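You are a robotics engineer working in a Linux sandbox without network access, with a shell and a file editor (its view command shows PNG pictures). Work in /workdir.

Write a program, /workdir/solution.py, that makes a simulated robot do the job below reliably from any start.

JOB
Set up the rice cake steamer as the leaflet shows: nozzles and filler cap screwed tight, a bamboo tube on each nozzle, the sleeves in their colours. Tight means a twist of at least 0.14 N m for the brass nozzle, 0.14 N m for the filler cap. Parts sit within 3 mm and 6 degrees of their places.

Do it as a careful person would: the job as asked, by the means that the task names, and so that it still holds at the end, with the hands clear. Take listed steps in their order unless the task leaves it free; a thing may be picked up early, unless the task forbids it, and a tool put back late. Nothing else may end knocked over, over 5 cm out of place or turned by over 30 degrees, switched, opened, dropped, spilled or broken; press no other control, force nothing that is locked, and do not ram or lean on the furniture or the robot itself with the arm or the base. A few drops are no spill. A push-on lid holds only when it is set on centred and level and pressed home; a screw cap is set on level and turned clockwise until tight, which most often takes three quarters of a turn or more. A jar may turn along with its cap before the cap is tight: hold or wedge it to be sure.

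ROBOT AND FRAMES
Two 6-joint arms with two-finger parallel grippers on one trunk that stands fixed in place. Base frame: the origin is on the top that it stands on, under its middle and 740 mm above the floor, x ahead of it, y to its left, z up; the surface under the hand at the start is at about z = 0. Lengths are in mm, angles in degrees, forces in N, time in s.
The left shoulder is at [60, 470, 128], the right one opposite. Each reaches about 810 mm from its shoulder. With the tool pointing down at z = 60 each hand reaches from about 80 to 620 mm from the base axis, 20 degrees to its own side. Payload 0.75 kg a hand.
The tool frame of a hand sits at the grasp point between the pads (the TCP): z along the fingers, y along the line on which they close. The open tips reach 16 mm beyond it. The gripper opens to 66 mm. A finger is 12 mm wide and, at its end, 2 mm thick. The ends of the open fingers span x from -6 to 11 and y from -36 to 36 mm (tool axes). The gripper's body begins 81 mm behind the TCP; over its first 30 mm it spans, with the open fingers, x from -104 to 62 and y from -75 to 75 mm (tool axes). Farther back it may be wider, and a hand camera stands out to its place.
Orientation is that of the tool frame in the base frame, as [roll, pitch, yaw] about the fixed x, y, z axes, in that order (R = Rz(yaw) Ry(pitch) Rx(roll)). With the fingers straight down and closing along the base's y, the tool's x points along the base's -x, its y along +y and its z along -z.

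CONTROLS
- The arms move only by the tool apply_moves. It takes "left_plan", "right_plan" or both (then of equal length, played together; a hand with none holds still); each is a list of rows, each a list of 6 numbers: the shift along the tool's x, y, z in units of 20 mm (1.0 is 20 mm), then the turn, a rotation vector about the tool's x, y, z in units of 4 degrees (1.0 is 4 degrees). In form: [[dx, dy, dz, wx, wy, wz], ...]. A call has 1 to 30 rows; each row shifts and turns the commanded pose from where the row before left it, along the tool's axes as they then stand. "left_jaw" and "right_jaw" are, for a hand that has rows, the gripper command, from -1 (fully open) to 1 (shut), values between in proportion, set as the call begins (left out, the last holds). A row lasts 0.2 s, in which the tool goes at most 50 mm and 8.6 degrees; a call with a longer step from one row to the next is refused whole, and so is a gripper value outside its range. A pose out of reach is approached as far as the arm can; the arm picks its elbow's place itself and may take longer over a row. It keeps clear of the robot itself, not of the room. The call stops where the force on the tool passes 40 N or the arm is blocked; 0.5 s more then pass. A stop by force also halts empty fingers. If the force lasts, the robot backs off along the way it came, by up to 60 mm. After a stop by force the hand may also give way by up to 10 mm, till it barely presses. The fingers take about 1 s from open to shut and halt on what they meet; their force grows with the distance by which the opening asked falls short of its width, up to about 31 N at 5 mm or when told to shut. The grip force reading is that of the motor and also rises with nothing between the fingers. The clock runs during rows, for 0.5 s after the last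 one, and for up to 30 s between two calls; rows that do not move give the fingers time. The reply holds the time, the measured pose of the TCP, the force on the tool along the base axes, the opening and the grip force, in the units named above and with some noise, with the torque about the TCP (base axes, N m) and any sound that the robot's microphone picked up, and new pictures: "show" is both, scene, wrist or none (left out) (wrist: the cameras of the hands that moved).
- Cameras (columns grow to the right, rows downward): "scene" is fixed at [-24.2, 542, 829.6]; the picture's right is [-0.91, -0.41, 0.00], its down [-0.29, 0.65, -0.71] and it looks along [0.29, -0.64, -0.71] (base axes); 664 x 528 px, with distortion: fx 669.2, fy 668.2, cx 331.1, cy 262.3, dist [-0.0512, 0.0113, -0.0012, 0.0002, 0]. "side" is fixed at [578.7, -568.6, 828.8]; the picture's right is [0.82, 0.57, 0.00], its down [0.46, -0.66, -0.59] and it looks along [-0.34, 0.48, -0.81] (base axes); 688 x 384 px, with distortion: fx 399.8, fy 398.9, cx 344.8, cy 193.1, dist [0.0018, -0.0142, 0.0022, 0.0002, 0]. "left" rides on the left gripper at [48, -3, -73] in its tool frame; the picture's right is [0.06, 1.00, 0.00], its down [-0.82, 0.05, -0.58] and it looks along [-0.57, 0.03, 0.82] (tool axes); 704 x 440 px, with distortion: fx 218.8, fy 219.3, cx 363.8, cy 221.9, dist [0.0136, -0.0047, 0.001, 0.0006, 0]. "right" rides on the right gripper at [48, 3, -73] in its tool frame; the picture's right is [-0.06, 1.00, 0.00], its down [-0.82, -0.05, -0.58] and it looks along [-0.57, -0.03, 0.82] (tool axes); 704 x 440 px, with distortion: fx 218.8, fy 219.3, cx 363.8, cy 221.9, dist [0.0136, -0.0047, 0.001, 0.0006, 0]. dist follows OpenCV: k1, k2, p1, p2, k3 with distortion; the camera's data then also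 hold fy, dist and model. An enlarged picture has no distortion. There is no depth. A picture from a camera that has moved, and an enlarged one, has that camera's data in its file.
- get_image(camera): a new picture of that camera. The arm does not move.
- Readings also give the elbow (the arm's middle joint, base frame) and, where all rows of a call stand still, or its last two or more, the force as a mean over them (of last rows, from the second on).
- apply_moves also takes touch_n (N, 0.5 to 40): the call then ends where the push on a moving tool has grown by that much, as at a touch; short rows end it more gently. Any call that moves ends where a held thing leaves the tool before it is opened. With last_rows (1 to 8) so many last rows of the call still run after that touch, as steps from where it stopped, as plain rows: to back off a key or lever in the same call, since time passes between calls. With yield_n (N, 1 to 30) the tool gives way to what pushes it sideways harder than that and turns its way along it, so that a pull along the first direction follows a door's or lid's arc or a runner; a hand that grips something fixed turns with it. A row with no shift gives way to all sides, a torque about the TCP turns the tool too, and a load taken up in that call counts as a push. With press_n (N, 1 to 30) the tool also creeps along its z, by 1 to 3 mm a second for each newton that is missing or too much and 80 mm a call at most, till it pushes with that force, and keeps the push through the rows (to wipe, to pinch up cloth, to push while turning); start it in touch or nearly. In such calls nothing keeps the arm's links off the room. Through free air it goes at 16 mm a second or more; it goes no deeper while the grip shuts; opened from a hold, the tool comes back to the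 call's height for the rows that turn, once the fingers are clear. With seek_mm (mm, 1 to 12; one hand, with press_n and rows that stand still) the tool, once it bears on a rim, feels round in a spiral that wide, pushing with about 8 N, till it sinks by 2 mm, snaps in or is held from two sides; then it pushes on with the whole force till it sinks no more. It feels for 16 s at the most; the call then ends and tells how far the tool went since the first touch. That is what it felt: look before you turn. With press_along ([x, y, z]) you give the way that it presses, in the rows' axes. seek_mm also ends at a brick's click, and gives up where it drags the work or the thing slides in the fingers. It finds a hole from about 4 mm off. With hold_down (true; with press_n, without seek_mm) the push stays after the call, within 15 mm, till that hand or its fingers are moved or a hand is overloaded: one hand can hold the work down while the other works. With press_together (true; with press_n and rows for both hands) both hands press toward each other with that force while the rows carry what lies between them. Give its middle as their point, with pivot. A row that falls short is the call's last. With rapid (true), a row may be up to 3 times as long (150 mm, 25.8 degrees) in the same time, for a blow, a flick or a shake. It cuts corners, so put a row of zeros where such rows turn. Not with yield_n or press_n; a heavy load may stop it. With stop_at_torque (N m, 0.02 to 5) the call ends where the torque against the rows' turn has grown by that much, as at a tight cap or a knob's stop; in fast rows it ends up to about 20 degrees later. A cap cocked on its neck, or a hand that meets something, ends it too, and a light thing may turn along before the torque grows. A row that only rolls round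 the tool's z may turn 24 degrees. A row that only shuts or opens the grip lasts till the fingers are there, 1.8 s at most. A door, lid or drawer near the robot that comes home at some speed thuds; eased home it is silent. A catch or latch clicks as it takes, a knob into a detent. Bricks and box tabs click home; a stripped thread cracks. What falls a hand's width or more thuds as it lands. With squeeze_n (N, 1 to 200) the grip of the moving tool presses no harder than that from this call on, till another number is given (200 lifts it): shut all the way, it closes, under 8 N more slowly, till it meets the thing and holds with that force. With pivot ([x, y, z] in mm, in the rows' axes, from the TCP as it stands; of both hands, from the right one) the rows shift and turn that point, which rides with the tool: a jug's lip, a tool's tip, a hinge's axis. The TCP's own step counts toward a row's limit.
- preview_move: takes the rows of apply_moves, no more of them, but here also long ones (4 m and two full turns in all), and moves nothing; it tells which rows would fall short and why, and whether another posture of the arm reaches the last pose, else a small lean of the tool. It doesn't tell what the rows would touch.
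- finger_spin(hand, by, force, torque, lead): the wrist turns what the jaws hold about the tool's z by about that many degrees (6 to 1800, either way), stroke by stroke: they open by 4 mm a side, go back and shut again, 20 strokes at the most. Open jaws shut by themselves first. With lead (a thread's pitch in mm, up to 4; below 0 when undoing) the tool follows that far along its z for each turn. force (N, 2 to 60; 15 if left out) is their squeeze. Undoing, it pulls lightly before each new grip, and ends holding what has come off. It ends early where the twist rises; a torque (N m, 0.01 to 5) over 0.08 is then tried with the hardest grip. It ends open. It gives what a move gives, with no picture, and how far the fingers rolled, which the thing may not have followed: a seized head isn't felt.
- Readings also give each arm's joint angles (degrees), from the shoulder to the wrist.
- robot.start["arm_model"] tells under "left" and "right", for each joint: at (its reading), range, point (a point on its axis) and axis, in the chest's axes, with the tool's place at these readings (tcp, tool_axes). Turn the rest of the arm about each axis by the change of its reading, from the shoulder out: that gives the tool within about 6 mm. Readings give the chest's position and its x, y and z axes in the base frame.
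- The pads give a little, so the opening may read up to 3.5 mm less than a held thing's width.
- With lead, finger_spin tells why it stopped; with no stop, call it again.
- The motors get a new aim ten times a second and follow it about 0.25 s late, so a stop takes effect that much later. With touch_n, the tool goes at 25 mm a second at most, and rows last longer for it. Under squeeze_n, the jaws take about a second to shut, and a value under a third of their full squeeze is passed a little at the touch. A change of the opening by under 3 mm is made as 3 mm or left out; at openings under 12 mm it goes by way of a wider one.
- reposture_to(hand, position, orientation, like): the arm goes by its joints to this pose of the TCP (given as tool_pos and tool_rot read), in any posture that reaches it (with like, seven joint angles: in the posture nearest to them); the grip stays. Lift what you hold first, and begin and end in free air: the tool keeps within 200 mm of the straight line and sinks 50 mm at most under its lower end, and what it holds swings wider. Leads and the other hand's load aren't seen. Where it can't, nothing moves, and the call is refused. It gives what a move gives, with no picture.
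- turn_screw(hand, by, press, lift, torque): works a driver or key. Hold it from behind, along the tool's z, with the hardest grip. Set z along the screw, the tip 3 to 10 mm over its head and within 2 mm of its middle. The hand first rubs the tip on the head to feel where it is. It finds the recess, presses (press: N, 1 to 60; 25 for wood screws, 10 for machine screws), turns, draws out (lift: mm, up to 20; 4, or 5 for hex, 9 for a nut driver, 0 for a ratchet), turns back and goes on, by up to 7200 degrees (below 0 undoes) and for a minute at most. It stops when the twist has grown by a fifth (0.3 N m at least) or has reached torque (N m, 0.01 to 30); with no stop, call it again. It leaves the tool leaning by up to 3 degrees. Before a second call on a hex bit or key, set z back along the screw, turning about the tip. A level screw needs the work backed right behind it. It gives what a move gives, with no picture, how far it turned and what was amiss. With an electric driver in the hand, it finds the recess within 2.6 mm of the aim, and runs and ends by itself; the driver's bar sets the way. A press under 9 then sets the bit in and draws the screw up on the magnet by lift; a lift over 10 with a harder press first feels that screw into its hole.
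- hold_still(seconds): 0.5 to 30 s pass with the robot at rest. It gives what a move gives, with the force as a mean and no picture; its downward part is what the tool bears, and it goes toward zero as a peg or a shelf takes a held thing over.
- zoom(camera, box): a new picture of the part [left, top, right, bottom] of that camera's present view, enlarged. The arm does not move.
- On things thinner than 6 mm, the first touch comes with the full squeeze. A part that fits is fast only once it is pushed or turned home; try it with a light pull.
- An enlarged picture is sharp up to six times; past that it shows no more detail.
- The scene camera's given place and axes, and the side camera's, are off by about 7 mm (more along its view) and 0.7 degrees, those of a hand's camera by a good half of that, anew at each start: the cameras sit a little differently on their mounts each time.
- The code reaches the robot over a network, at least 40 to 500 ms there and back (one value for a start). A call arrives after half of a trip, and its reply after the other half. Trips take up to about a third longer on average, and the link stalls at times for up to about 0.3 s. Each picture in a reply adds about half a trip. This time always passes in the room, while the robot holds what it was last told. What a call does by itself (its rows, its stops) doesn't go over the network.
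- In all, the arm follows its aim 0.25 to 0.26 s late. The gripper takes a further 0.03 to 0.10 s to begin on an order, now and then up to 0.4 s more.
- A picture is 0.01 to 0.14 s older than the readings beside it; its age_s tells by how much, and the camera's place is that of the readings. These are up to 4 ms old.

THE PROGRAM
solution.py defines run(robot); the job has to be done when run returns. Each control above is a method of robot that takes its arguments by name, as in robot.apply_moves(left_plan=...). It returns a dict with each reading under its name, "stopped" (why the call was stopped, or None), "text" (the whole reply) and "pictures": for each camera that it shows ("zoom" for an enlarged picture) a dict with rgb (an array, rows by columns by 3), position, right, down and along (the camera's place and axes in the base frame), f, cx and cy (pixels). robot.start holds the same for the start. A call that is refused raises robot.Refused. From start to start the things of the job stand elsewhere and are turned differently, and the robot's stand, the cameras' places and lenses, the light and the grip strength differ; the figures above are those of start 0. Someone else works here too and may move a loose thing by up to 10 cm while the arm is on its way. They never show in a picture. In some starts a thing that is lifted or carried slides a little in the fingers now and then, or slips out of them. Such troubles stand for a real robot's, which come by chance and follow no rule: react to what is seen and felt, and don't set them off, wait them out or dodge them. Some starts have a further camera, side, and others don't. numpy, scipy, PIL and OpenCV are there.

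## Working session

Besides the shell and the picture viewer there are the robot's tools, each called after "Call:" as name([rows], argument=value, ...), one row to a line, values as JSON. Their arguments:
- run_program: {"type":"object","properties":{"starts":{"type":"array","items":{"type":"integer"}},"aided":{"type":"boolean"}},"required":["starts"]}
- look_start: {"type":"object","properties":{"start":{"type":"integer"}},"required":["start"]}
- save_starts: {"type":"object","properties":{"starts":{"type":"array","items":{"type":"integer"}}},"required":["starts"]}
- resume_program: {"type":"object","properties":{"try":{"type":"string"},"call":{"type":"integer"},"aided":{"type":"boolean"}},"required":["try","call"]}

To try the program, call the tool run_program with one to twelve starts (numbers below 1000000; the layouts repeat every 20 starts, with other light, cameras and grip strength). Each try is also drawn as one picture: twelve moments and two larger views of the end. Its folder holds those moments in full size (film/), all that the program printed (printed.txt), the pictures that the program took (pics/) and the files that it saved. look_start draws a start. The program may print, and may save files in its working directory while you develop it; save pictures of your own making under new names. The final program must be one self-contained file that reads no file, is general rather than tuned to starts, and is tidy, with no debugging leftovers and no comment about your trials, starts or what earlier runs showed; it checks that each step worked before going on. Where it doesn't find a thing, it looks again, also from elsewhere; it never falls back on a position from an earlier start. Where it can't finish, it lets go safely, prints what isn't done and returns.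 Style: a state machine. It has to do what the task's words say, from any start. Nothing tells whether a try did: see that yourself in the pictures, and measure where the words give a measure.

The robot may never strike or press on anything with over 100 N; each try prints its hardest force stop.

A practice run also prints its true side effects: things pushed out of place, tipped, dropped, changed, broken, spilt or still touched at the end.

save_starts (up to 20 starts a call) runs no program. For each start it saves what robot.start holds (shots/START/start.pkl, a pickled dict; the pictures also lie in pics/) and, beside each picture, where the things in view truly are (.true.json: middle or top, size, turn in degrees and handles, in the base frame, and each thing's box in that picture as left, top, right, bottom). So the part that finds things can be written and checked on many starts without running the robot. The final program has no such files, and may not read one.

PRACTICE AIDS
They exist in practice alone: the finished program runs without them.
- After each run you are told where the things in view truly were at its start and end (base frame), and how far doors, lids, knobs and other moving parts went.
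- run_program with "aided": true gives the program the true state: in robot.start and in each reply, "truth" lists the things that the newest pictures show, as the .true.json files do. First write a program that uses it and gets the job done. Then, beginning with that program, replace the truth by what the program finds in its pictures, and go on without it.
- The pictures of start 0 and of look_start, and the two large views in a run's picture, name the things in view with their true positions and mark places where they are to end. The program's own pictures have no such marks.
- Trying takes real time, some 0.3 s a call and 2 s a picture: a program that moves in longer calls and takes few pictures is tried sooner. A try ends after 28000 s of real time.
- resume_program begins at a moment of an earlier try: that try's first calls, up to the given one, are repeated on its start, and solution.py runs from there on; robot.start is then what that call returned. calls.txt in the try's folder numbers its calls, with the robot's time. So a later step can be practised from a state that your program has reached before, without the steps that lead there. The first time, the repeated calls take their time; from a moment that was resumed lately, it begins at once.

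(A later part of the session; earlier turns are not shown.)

View /workdir/v/scene0.png

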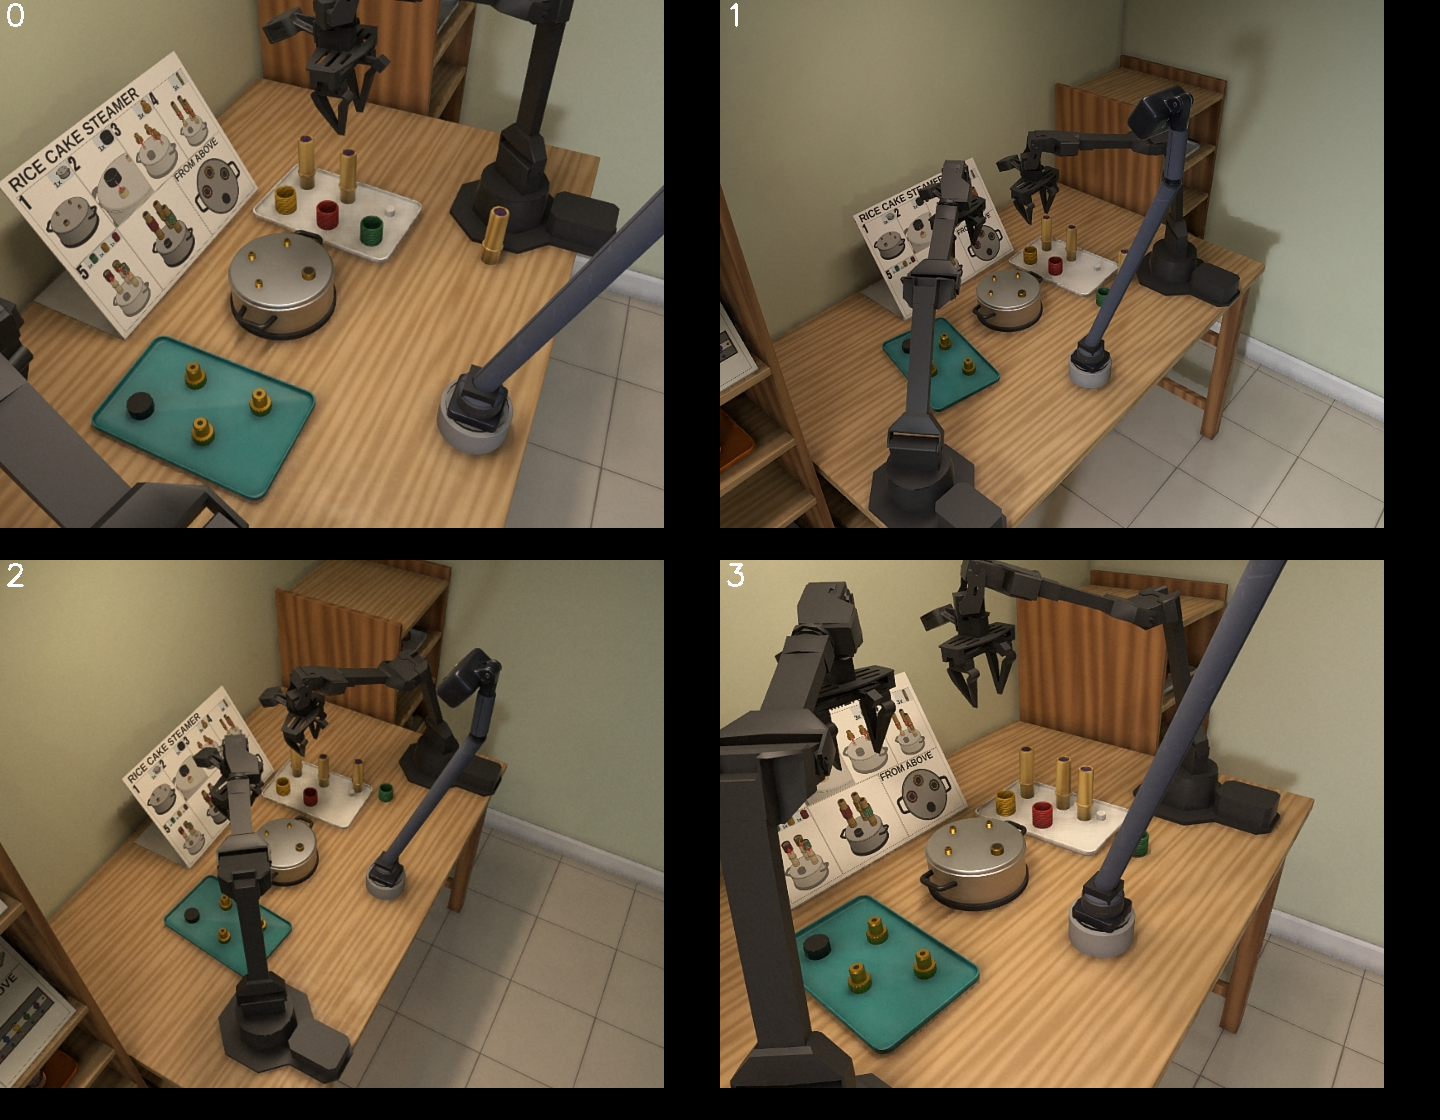

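View /workdir/v/scene1.png

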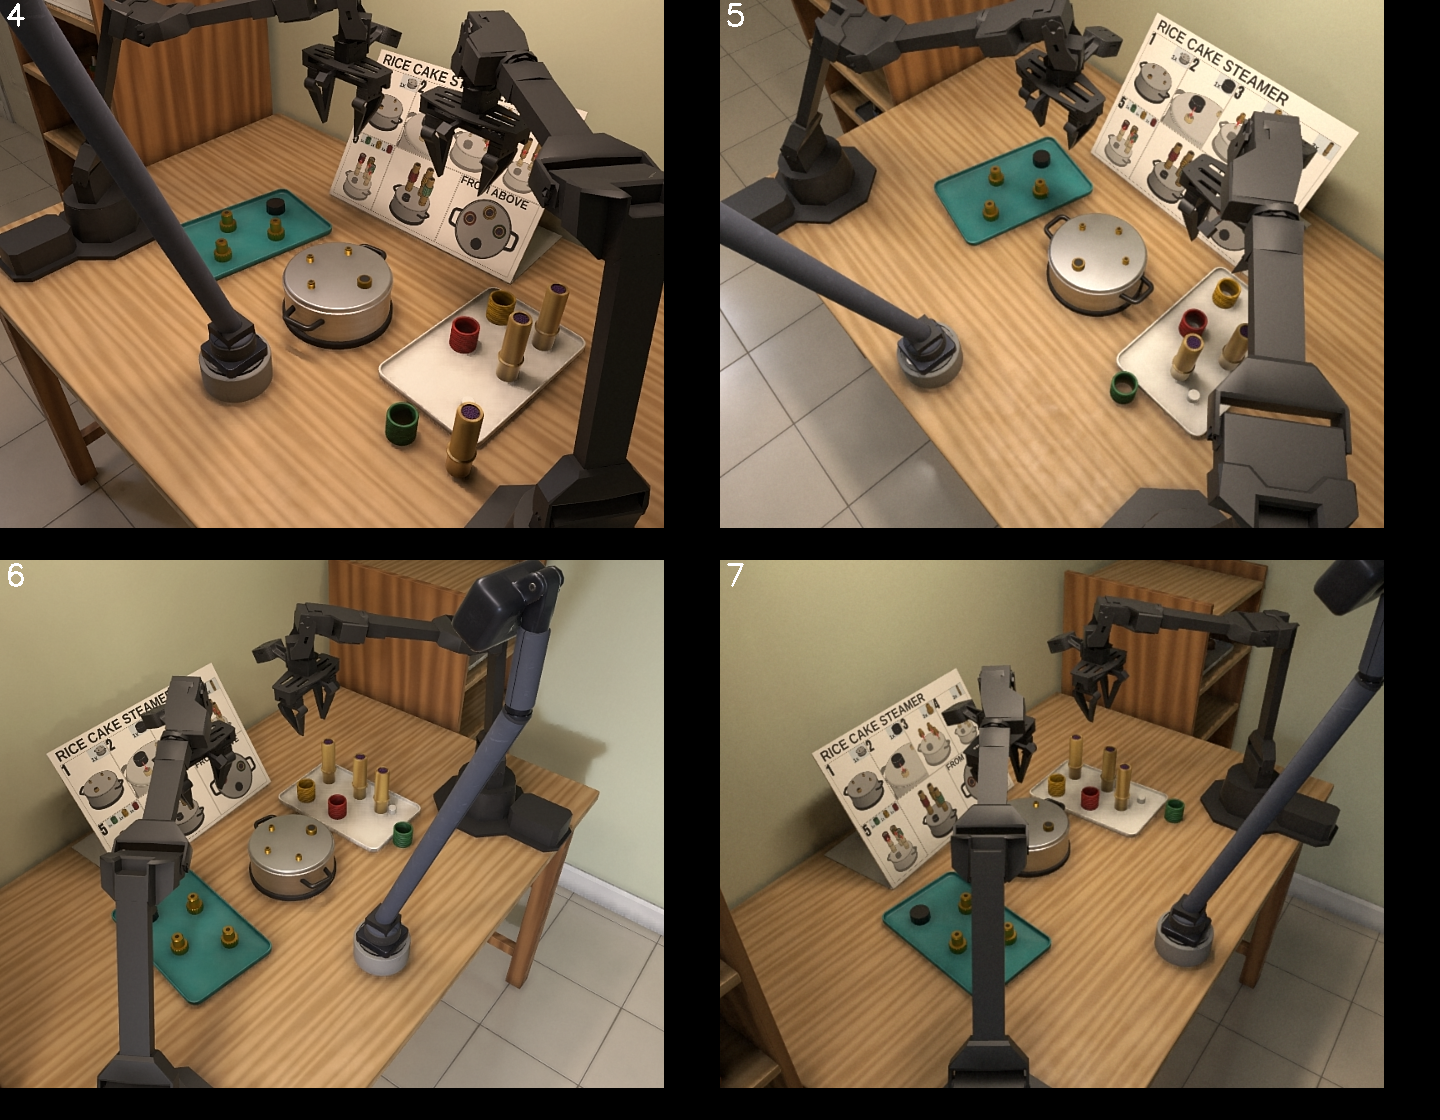

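View /workdir/v/scene2.png

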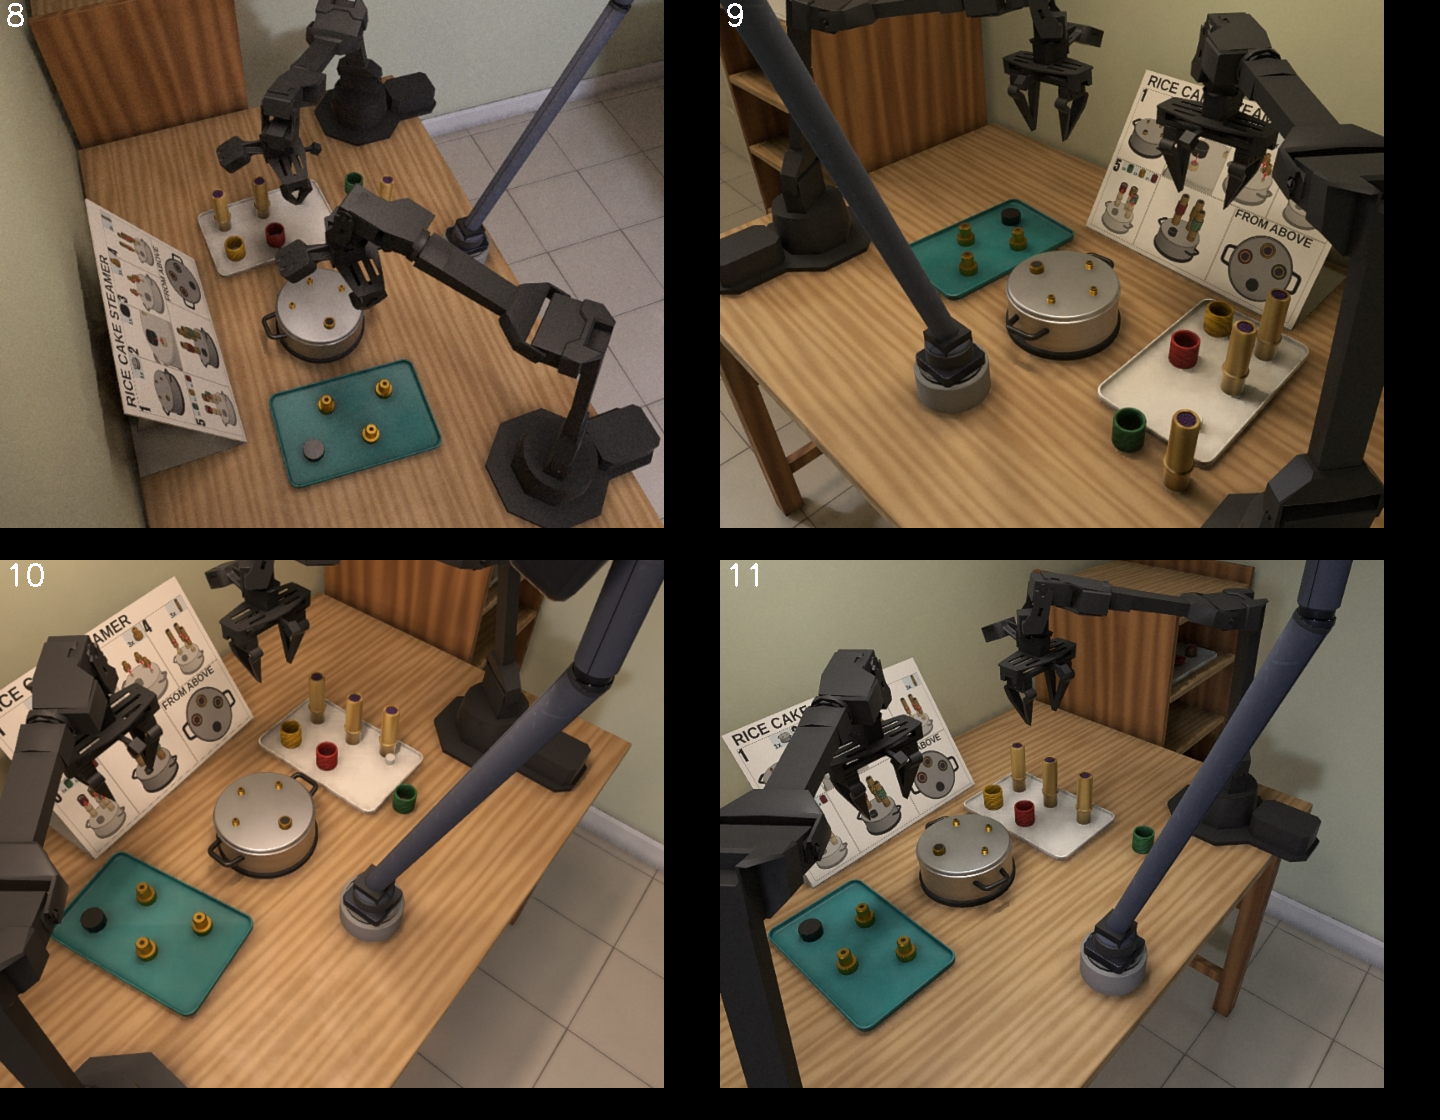

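View /workdir/v/scene3.png

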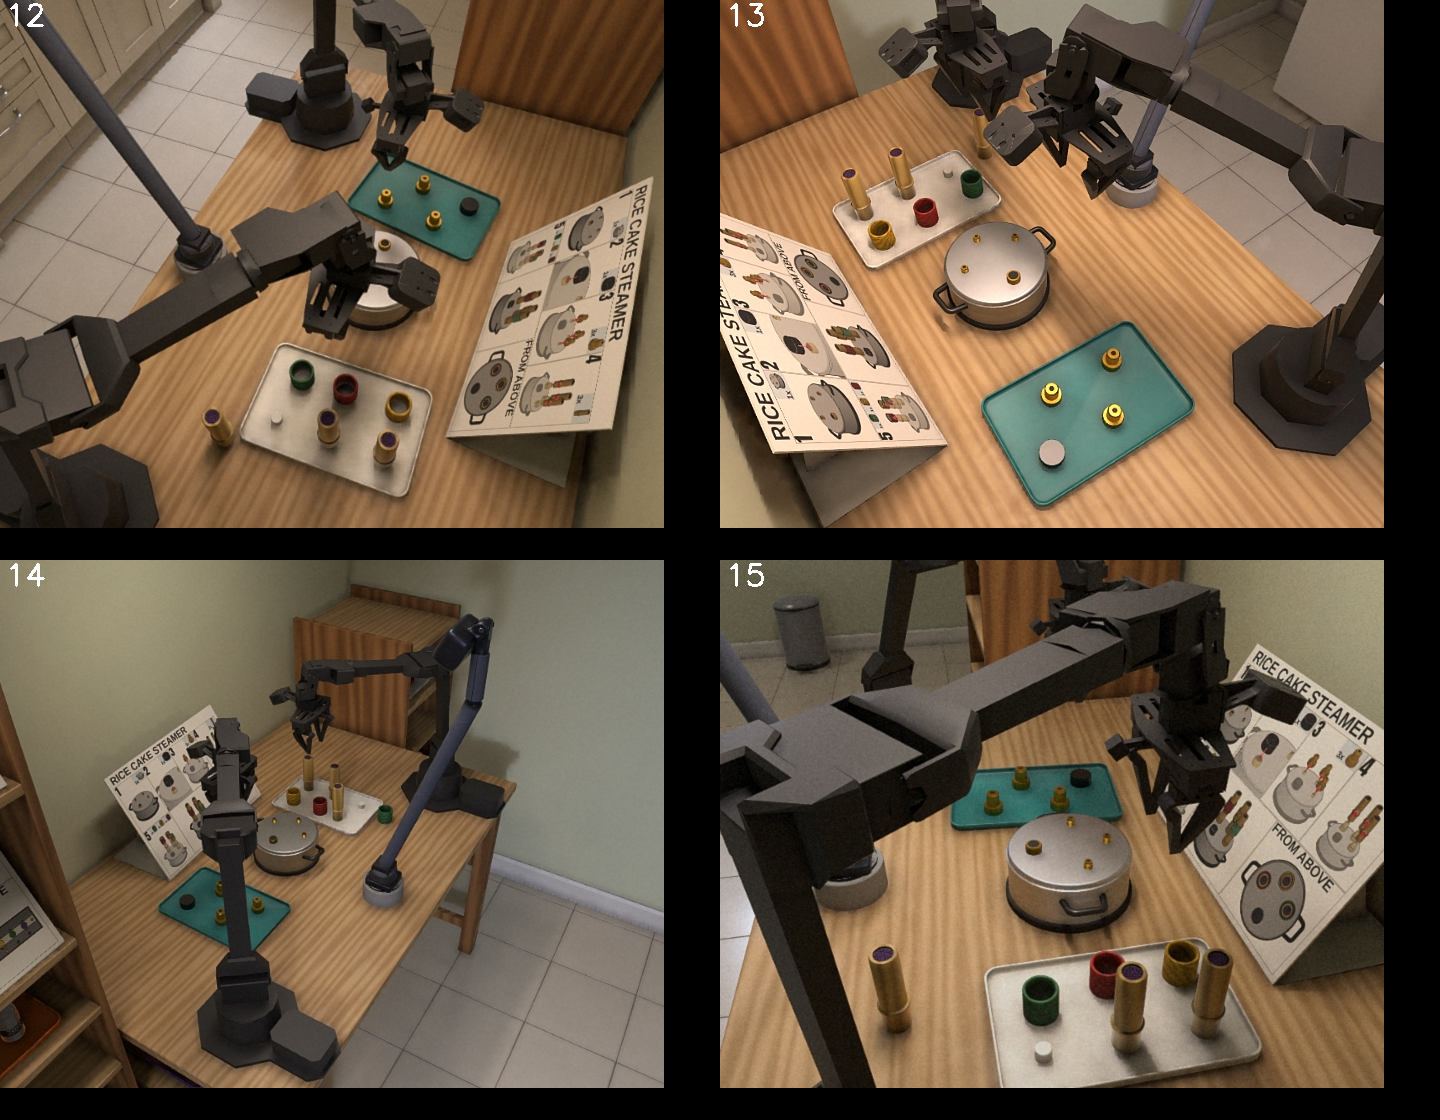

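View /workdir/v/scene4.png

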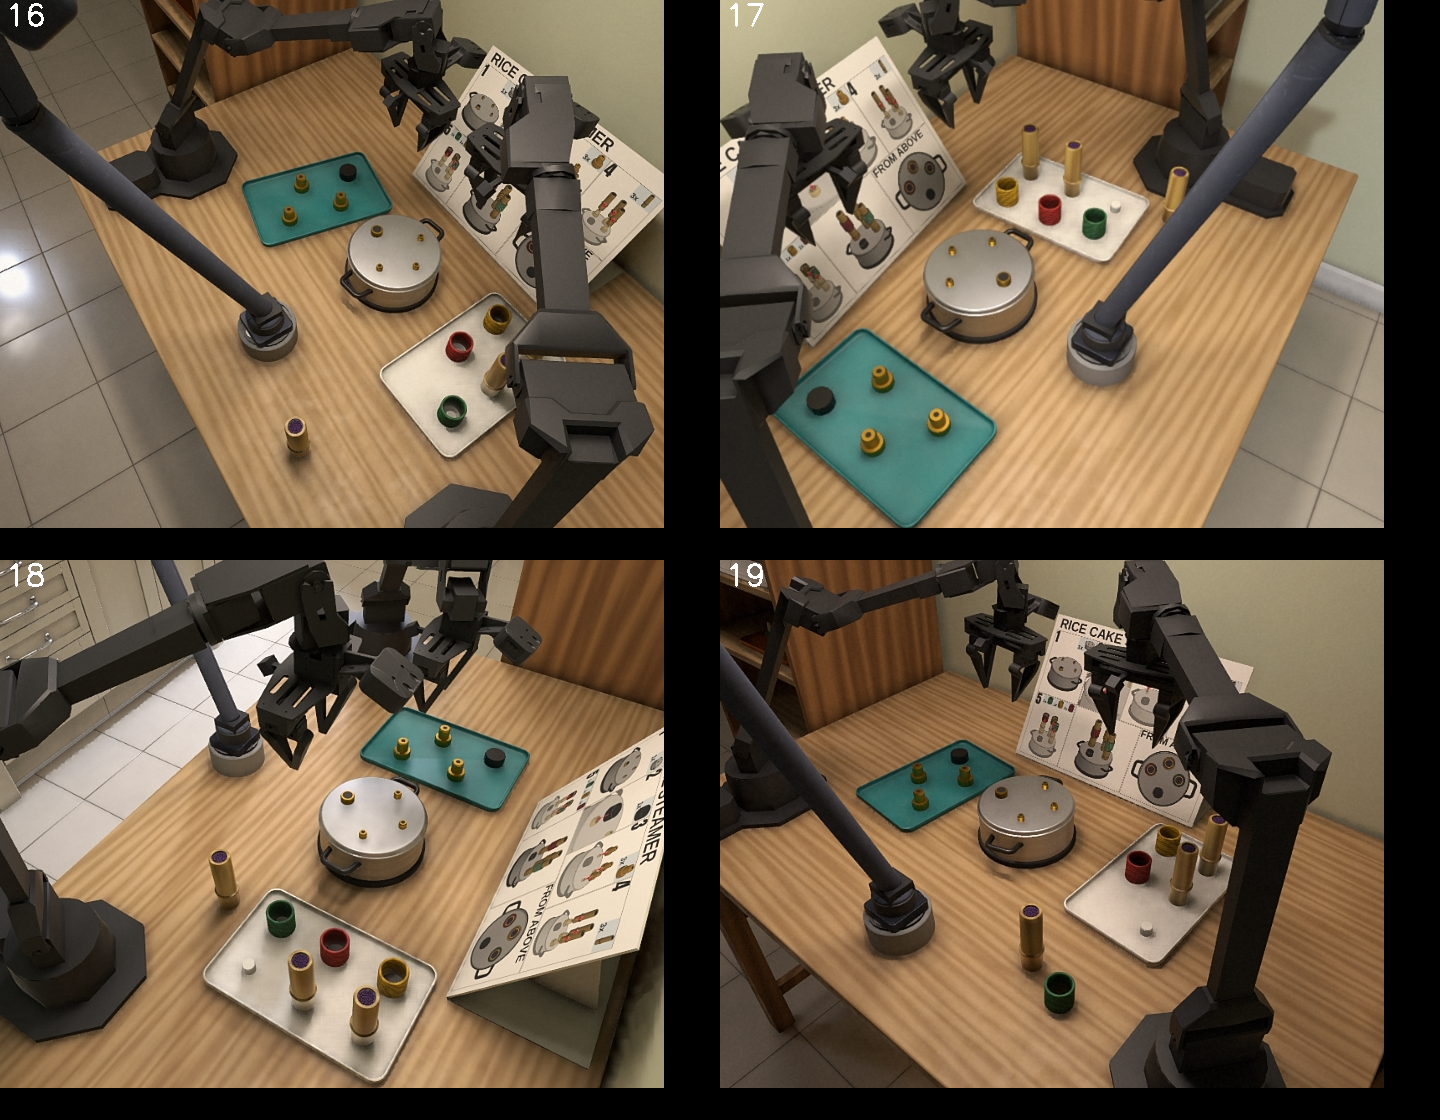

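```bash
cd /workdir; cat > solution.py <<'E'
import numpy as np, cv2, json
def run(robot):
    print({k:v for k,v in robot.start.items() if k not in('pictures','arm_model','text')})
    print(dir(robot))
    for cam,box in [('scene',[0,40,270,340]),('scene',[160,140,260,230]),('scene',[135,190,215,275]),('scene',[60,230,170,330]),('scene',[220,215,345,345]),('scene',[265,125,400,255]),('scene',[115,350,280,455]),('scene',[460,195,530,275]),('right',[280,235,480,425]),('right',[295,240,385,320]),('right',[350,100,480,225])]:
        r=robot.zoom(camera=cam,box=box)
        p=r['pictures']['zoom']
        print(r['text'][:200],{k:(v if k!='rgb' else v.shape) for k,v in p.items()})
E
```

```text
(no output)
```

Call:
run_program(starts=[0], aided=true)

```text
start 0: the program ran to its end; ended at 4 s after 11 calls; force stops 0; side effects: none; picture: runs/002_start0/film.png
truly, at the start (base frame, mm): steamer boiler middle [351.0, -104.0, 45.0], turned -89.0 degrees; bamboo tube middle [61.0, -337.0, 55.0], turned -66.0 degrees; red rattan sleeve middle [360.0, -304.0, 24.0], turned -95.0 degrees; bamboo tube middle [353.0, -384.0, 59.0], turned -95.0 degrees; yellow rattan sleeve middle [450.0, -312.0, 24.0], turned -95.0 degrees; bamboo tube middle [443.0, -392.0, 59.0], turned -95.0 degrees; green rattan sleeve middle [271.0, -297.0, 24.0], turned -95.0 degrees; brass nozzle middle [285.0, 100.0, 22.0], turned -91.0 degrees; brass nozzle middle [336.0, 174.0, 22.0], turned -91.0 degrees; brass nozzle middle [395.0, 98.0, 22.0], turned -91.0 degrees; filler cap middle [441.0, 173.0, 14.0], turned -91.0 degrees; bamboo tray middle [357.0, -344.0, 9.0], turned -95.0 degrees; nozzle tray middle [356.0, 139.0, 7.0], turned -91.0 degrees; rice cake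 steamer leaflet middle [630.0, -136.0, 133.0], turned -92.0 degrees
truly, at the end (base frame, mm): steamer boiler middle [351.0, -104.0, 45.0], turned -89.0 degrees; bamboo tube middle [61.0, -337.0, 55.0], turned -66.0 degrees; red rattan sleeve middle [360.0, -304.0, 24.0], turned -95.0 degrees; bamboo tube middle [353.0, -384.0, 59.0], turned -95.0 degrees; yellow rattan sleeve middle [450.0, -312.0, 24.0], turned -95.0 degrees; bamboo tube middle [443.0, -392.0, 59.0], turned -95.0 degrees; green rattan sleeve middle [271.0, -297.0, 24.0], turned -95.0 degrees; brass nozzle middle [285.0, 100.0, 22.0], turned -91.0 degrees; brass nozzle middle [336.0, 174.0, 22.0], turned -91.0 degrees; brass nozzle middle [395.0, 98.0, 22.0], turned -91.0 degrees; filler cap middle [441.0, 173.0, 14.0], turned -91.0 degrees; bamboo tray middle [357.0, -344.0, 9.0], turned -95.0 degrees; nozzle tray middle [356.0, 139.0, 7.0], turned -91.0 degrees; rice cake steamer leaflet middle [630.0, -136.0, 133.0], turned -92.0 degrees
-0.7083]), 'f': 4097.7, 'cx': 1291.1, 'cy': 445.0, 'age_s': 0.045, 'rgb': (524, 664, 3)}
5.18 times; it has an f, cx and cy of its own {'position': array([-24.2, 542. , 829.6]), 'right': array([-0.9121, -0.41  ,  0.    ]), 'down': array([-0.2904,  0.6461, -0.7059]), 'along': array([ 0.2894, -0.6439, -0.7083]), 'f': 3467.1, 'cx': 1459.3, 'cy': 168.4, 'age_s': 0.071, 'rgb': (524, 664, 3)}
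4.01 times; it has an f, cx and cy of its own {'position': array([-24.2, 542. , 829.6]), 'right': array([-0.9121, -0.41  ,  0.    ]), 'down': array([-0.2904,  0.6461, -0.7059]), 'along': array([ 0.2894, -0.6439, -0.7083]), 'f': 2684.8, 'cx': 527.4, 'cy': 190.1, 'age_s': 0.041, 'rgb': (524, 664, 3)}
4.01 times; it has an f, cx and cy of its own {'position': array([-24.2, 542. , 829.6]), 'right': array([-0.9121, -0.41  ,  0.    ]), 'down': array([-0.2904,  0.6461, -0.7059]), 'along': array([ 0.2894, -0.6439, -0.7083]), 'f': 2686.6, 'cx': 326.4, 'cy': 552.8, 'age_s': 0.067, 'rgb': (524, 664, 3)}
3.97 times; it has an f, cx and cy of its own {'position': array([-24.2, 542. , 829.6]), 'right': array([-0.9121, -0.41  ,  0.    ]), 'down': array([-0.2904,  0.6461, -0.7059]), 'along': array([ 0.2894, -0.6439, -0.7083]), 'f': 2658.1, 'cx': 867.1, 'cy': -300.6, 'age_s': 0.077, 'rgb': (524, 664, 3)}
6.51 times; it has an f, cx and cy of its own {'position': array([-24.2, 542. , 829.6]), 'right': array([-0.9121, -0.41  ,  0.    ]), 'down': array([-0.2904,  0.6461, -0.7059]), 'along': array([ 0.2894, -0.6439, -0.7083]), 'f': 4356.2, 'cx': -738.7, 'cy': 440.0, 'age_s': 0.083, 'rgb': (524, 664, 3)}
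2.36 times; it has an f, cx and cy of its own {'position': array([ 240. , -202.9,  388.8]), 'right': array([ 0.0577,  0.9982, -0.0117]), 'down': array([ 0.8215, -0.0408,  0.5688]), 'along': array([ 0.5672, -0.0424, -0.8225]), 'f': 515.3, 'cx': 314.2, 'cy': -30.6, 'age_s': 0.039, 'rgb': (442, 704, 3)}
5.55 times; it has an f, cx and cy of its own {'position': array([ 240. , -202.9,  388.8]), 'right': array([ 0.0577,  0.9982, -0.0117]), 'down': array([ 0.8215, -0.0408,  0.5688]), 'along': array([ 0.5672, -0.0424, -0.8225]), 'f': 1215.1, 'cx': 483.9, 'cy': -100.3, 'age_s': 0.022, 'rgb': (442, 704, 3)}
3.55 times; it has an f, cx and cy of its own {'position': array([ 240. , -202.9,  388.8]), 'right': array([ 0.0577,  0.9982, -0.0117]), 'down': array([ 0.8215, -0.0408,  0.5688]), 'along': array([ 0.5672, -0.0424, -0.8225]), 'f': 776.6, 'cx': 171.1, 'cy': 430.6, 'age_s': 0.035, 'rgb': (442, 704, 3)}
```

```bash
cd /workdir; ls -R runs/002_start0 | head -60; head -c 1500 runs/002_start0/printed.txt; cat runs/002_start0/calls.txt
```

```text
runs/002_start0:
calls.txt
film
film.png
pics
printed.txt
solution.py

runs/002_start0/film:
00_0s.png
01_0s.png
02_0s.png
03_0s.png
04_0s.png
05_0s.png
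06_4s.png
07_4s.png
08_4s.png
09_4s.png
10_4s.png
11_4s.png

runs/002_start0/pics:
000_left.json
000_left.png
000_right.json
000_right.png
000_scene.json
000_scene.png
000_side.json
000_side.png
001_zoom.json
001_zoom.png
002_zoom.json
002_zoom.png
003_zoom.json
003_zoom.png
004_zoom.json
004_zoom.png
005_zoom.json
005_zoom.png
006_zoom.json
006_zoom.png
007_zoom.json
007_zoom.png
008_zoom.json
008_zoom.png
009_zoom.json
009_zoom.png
010_zoom.json
010_zoom.png
011_zoom.json
011_zoom.png
{'stopped': None, 't': 0.0, 'left_tool_pos': [387.0, 386.9, 311.8], 'left_tool_rot': [179.8, -0.8, 179.9], 'left_force': [-0.4, -1.5, -0.3], 'left_ft_torque': [0.03, 0.0, 0.01], 'left_opening': 66.0, 'left_gripper_force': 0.0, 'left_joint angles': [14.2, -1.5, 0.0, 75.6, 0.1, 106.7, 14.1], 'left_elbow': [110.1, 457.0, 428.9], 'right_tool_pos': [287.3, -206.5, 314.9], 'right_tool_rot': [-179.3, -0.5, -179.8], 'right_force': [-0.4, 0.0, 0.2], 'right_ft_torque': [0.02, -0.05, -0.02], 'right_opening': 66.0, 'right_gripper_force': 0.1, 'right_joint angles': [49.2, 0.8, 0.0, 72.3, 0.0, 107.8, 49.0], 'right_elbow': [102.0, -422.0, 426.8], 'chest position': [0.0, 0.1, 127.9], 'chest axes': [[1.0, 0.0004, 0.0], [-0.0004, 1.0, 0.0], [0.0, 0.0, 1.0]], 'truth': [{'name': 'steamer boiler', 'centre': [351.0, -104.0, 45.0], 'size': [232.0, 176.0, 89.0], 'yaw': -89.0, 'tilt': 0, 'foot_top_z': [0.0, 89.0]}, {'name': 'bamboo tube', 'centre': [61.0, -337.0, 55.0], 'size': [36.0, 36.0, 110.0], 'yaw': -66.0, 'tilt': 0, 'foot_top_z': [0.0, 110.0]}, {'name': 'red rattan sleeve', 'centre': [360.0, -304.0, 24.0], 'size': [41.0, 41.0, 40.0], 'yaw': -95.0, 'tilt': 0, 'foot_top_z': [4.0, 44.0]}, {'name': 'bamboo tube', 'centre': [353.0, -384.0, 59.0], 'size': [36.0, 36.0, 110.0], 'yaw': -95.0, 'tilt': 0, 'foot_top_z':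 [4.0, 114.0]}, {'name': 'yellow rattan sleeve', 'centre': [450.0, -312.0, 24.0], 'size': [41.0, 41.0, 40.0], 'yaw': -95.0, 'tilt': 0, 'foot_top_z': [4.0, 44.0]}, {'name': 'bamboo tube', 'c1 0.2 s zoom
2 0.6 s zoom
3 1.0 s zoom
4 1.3 s zoom
5 1.7 s zoom
6 2.0 s zoom
7 2.5 s zoom
8 2.8 s zoom
9 3.2 s zoom
10 3.5 s zoom
11 3.9 s zoom
```

```bash
cd /workdir; cat > tile.py <<'E'
import sys,cv2,numpy as np
def tile(ims,cols=2,scale=1.0,labels=None):
    ims=[cv2.imread(i) if isinstance(i,str) else i for i in ims]
    h=max(i.shape[0] for i in ims); w=max(i.shape[1] for i in ims)
    rows=(len(ims)+cols-1)//cols
    c=np.zeros((rows*h,cols*w,3),np.uint8)
    for k,i in enumerate(ims):
        y,x=(k//cols)*h,(k%cols)*w
        c[y:y+i.shape[0],x:x+i.shape[1]]=i
        if labels: cv2.putText(c,str(labels[k]),(x+4,y+int(18/scale)),0,0.55/scale,(0,255,255),max(1,int(1/scale)))
    if scale!=1: c=cv2.resize(c,None,fx=scale,fy=scale,interpolation=cv2.INTER_AREA)
    return c
if __name__=='__main__':
    out,cols,scale=sys.argv[1],int(sys.argv[2]),float(sys.argv[3])
    fs=sys.argv[4:]
    cv2.imwrite(out,tile(fs,cols,scale,[f.split('/')[-1][:-4] for f in fs]))
E
P=runs/002_start0/pics; python3 tile.py v/a.png 2 1 $P/00{1,2,3,4}_zoom.png; python3 tile.py v/b.png 2 1 $P/00{5,6,7,8}_zoom.png;  python3 tile.py v/c.png 2 1 $P/0{09,10,11}_zoom.png
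```

```text
(no output)
```

View /workdir/v/a.png

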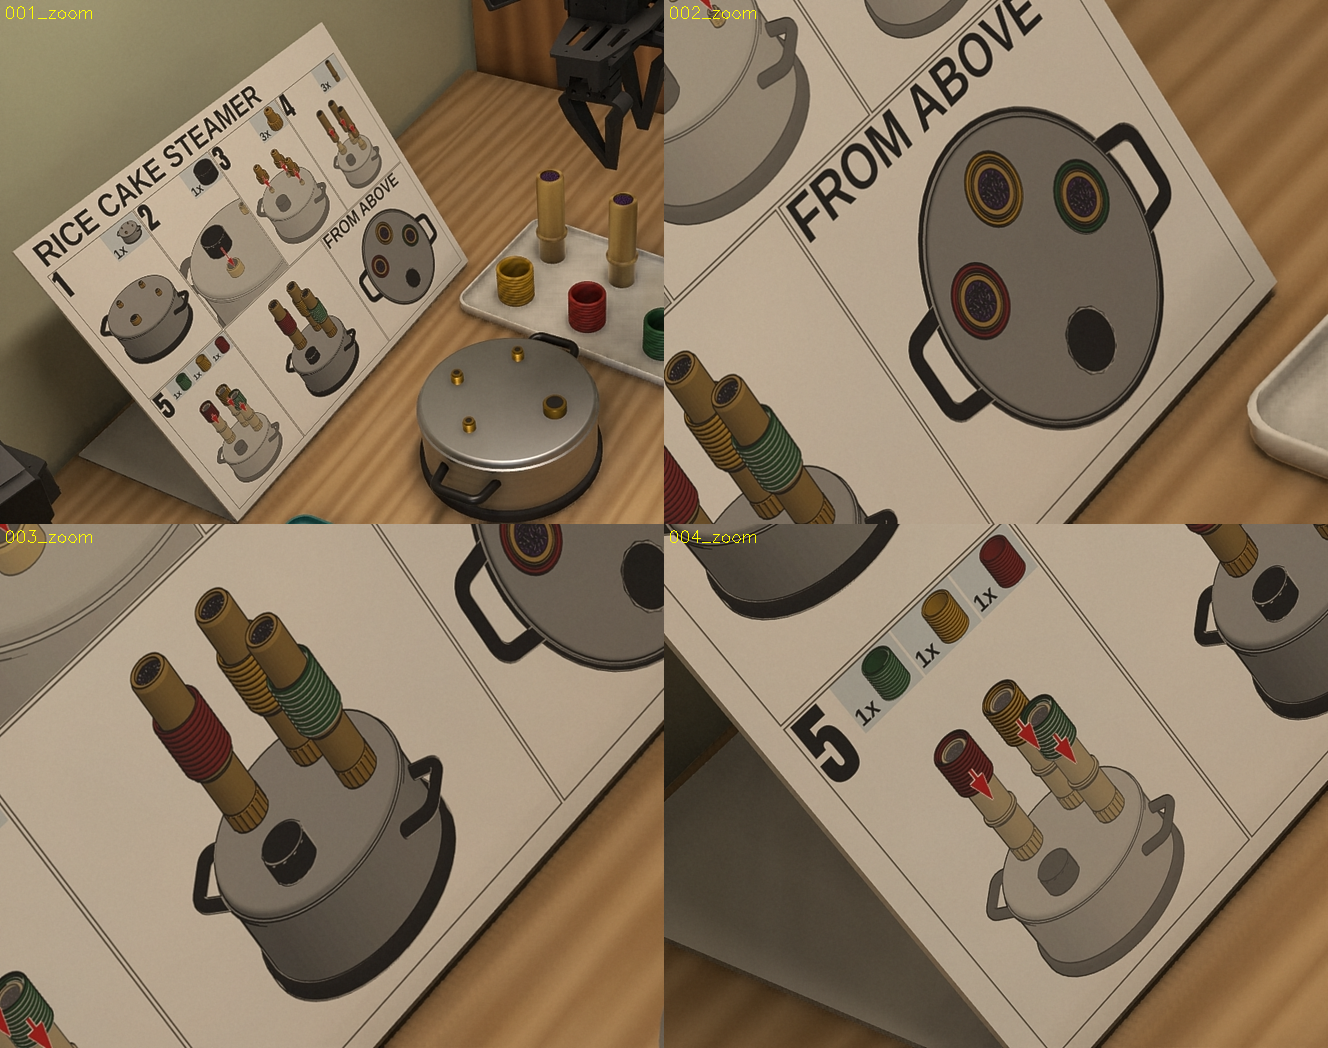

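View /workdir/v/b.png

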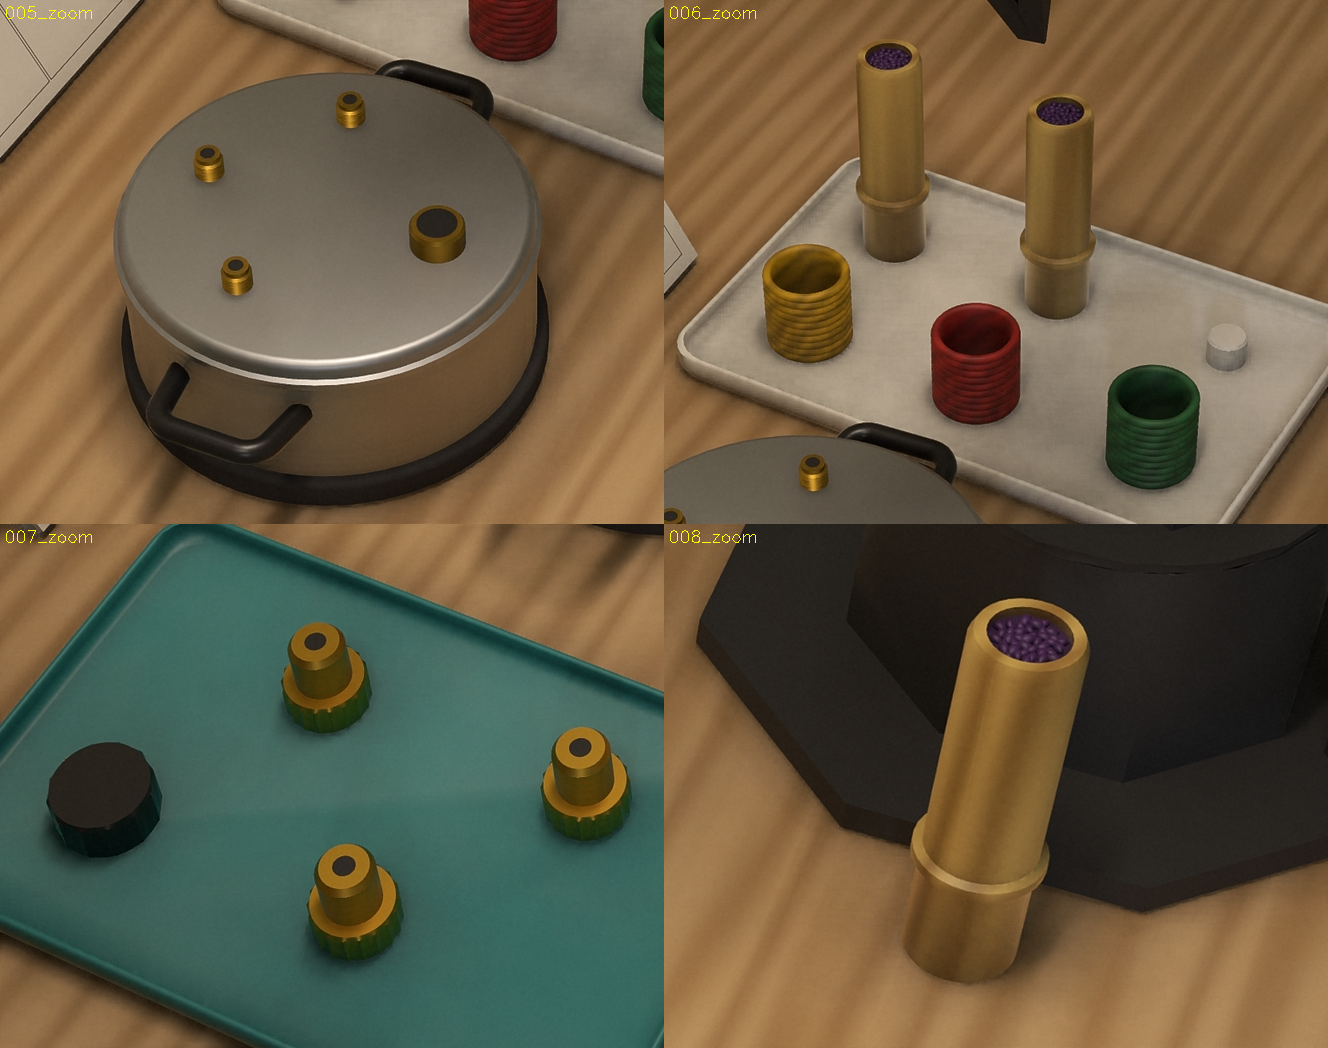

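View /workdir/v/c.png

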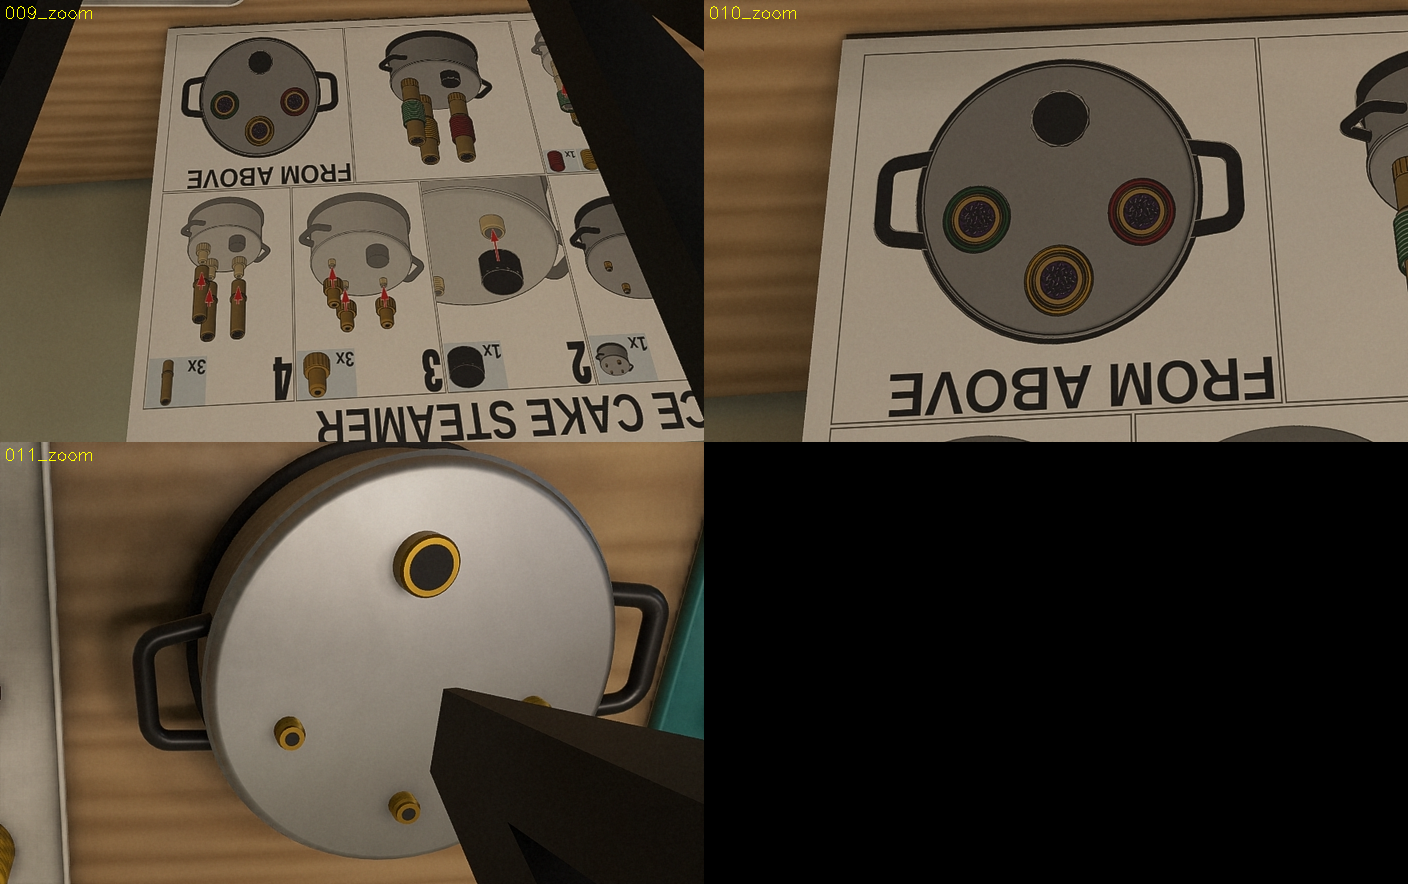

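```bash
cd /workdir
cat > solution.py <<'E'
import numpy as np, cv2, json, os, sys
from scipy.spatial.transform import Rotation as Rot
def run(robot):
    print(os.getcwd(), sys.version, os.path.exists('/workdir/tile.py'), [a for a in dir(robot) if a[0]!='_'])
    def show(tag,r,h='right'):
        print(tag,r['t'],r[h+'_tool_pos'],r[h+'_tool_rot'],r[h+'_force'],r[h+'_ft_torque'],r[h+'_joint angles'],r['stopped'])
    show('start',robot.start)
    for i in range(3):
        r=robot.apply_moves(right_plan=[[0]*6]); show('zero',r)
    print(r['text'])
    for ax in range(3):
        for d in [1]*6+[-1]*12+[1]*6:
            row=[0]*6; row[ax]=d/20
            r=robot.apply_moves(right_plan=[row]); show(f'ax{ax} {d}',r)
    for ax in range(3,6):
        for d in [1]*3+[-1]*6+[1]*3:
            row=[0]*6; row[ax]=d/4
            r=robot.apply_moves(right_plan=[row]); show(f'ax{ax} {d}',r)
    r=robot.apply_moves(right_plan=[[0,0,1,0,0,0]]*4); show('down80',r)
    r=robot.hold_still(seconds=1); show('hold',r)
    r=robot.hold_still(seconds=3); show('hold',r)
    r=robot.apply_moves(right_plan=[[0,2,0,0,0,0]]*4); show('left160',r)
    r=robot.hold_still(seconds=1); show('hold',r)
    r=robot.apply_moves(right_plan=[[0,-2,0,0,0,0]]*4); show('right160',r)
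    r=robot.hold_still(seconds=1); show('hold',r)
    r=robot.apply_moves(right_plan=[[0,0,-1,0,0,0]]*4); show('up80',r)
    r=robot.hold_still(seconds=1); show('hold',r)
    r=robot.preview_move(right_plan=[[0,0,1,0,0,0],[30,0,0,0,0,0]]); print(r)
E
```

```text
(no output)
```

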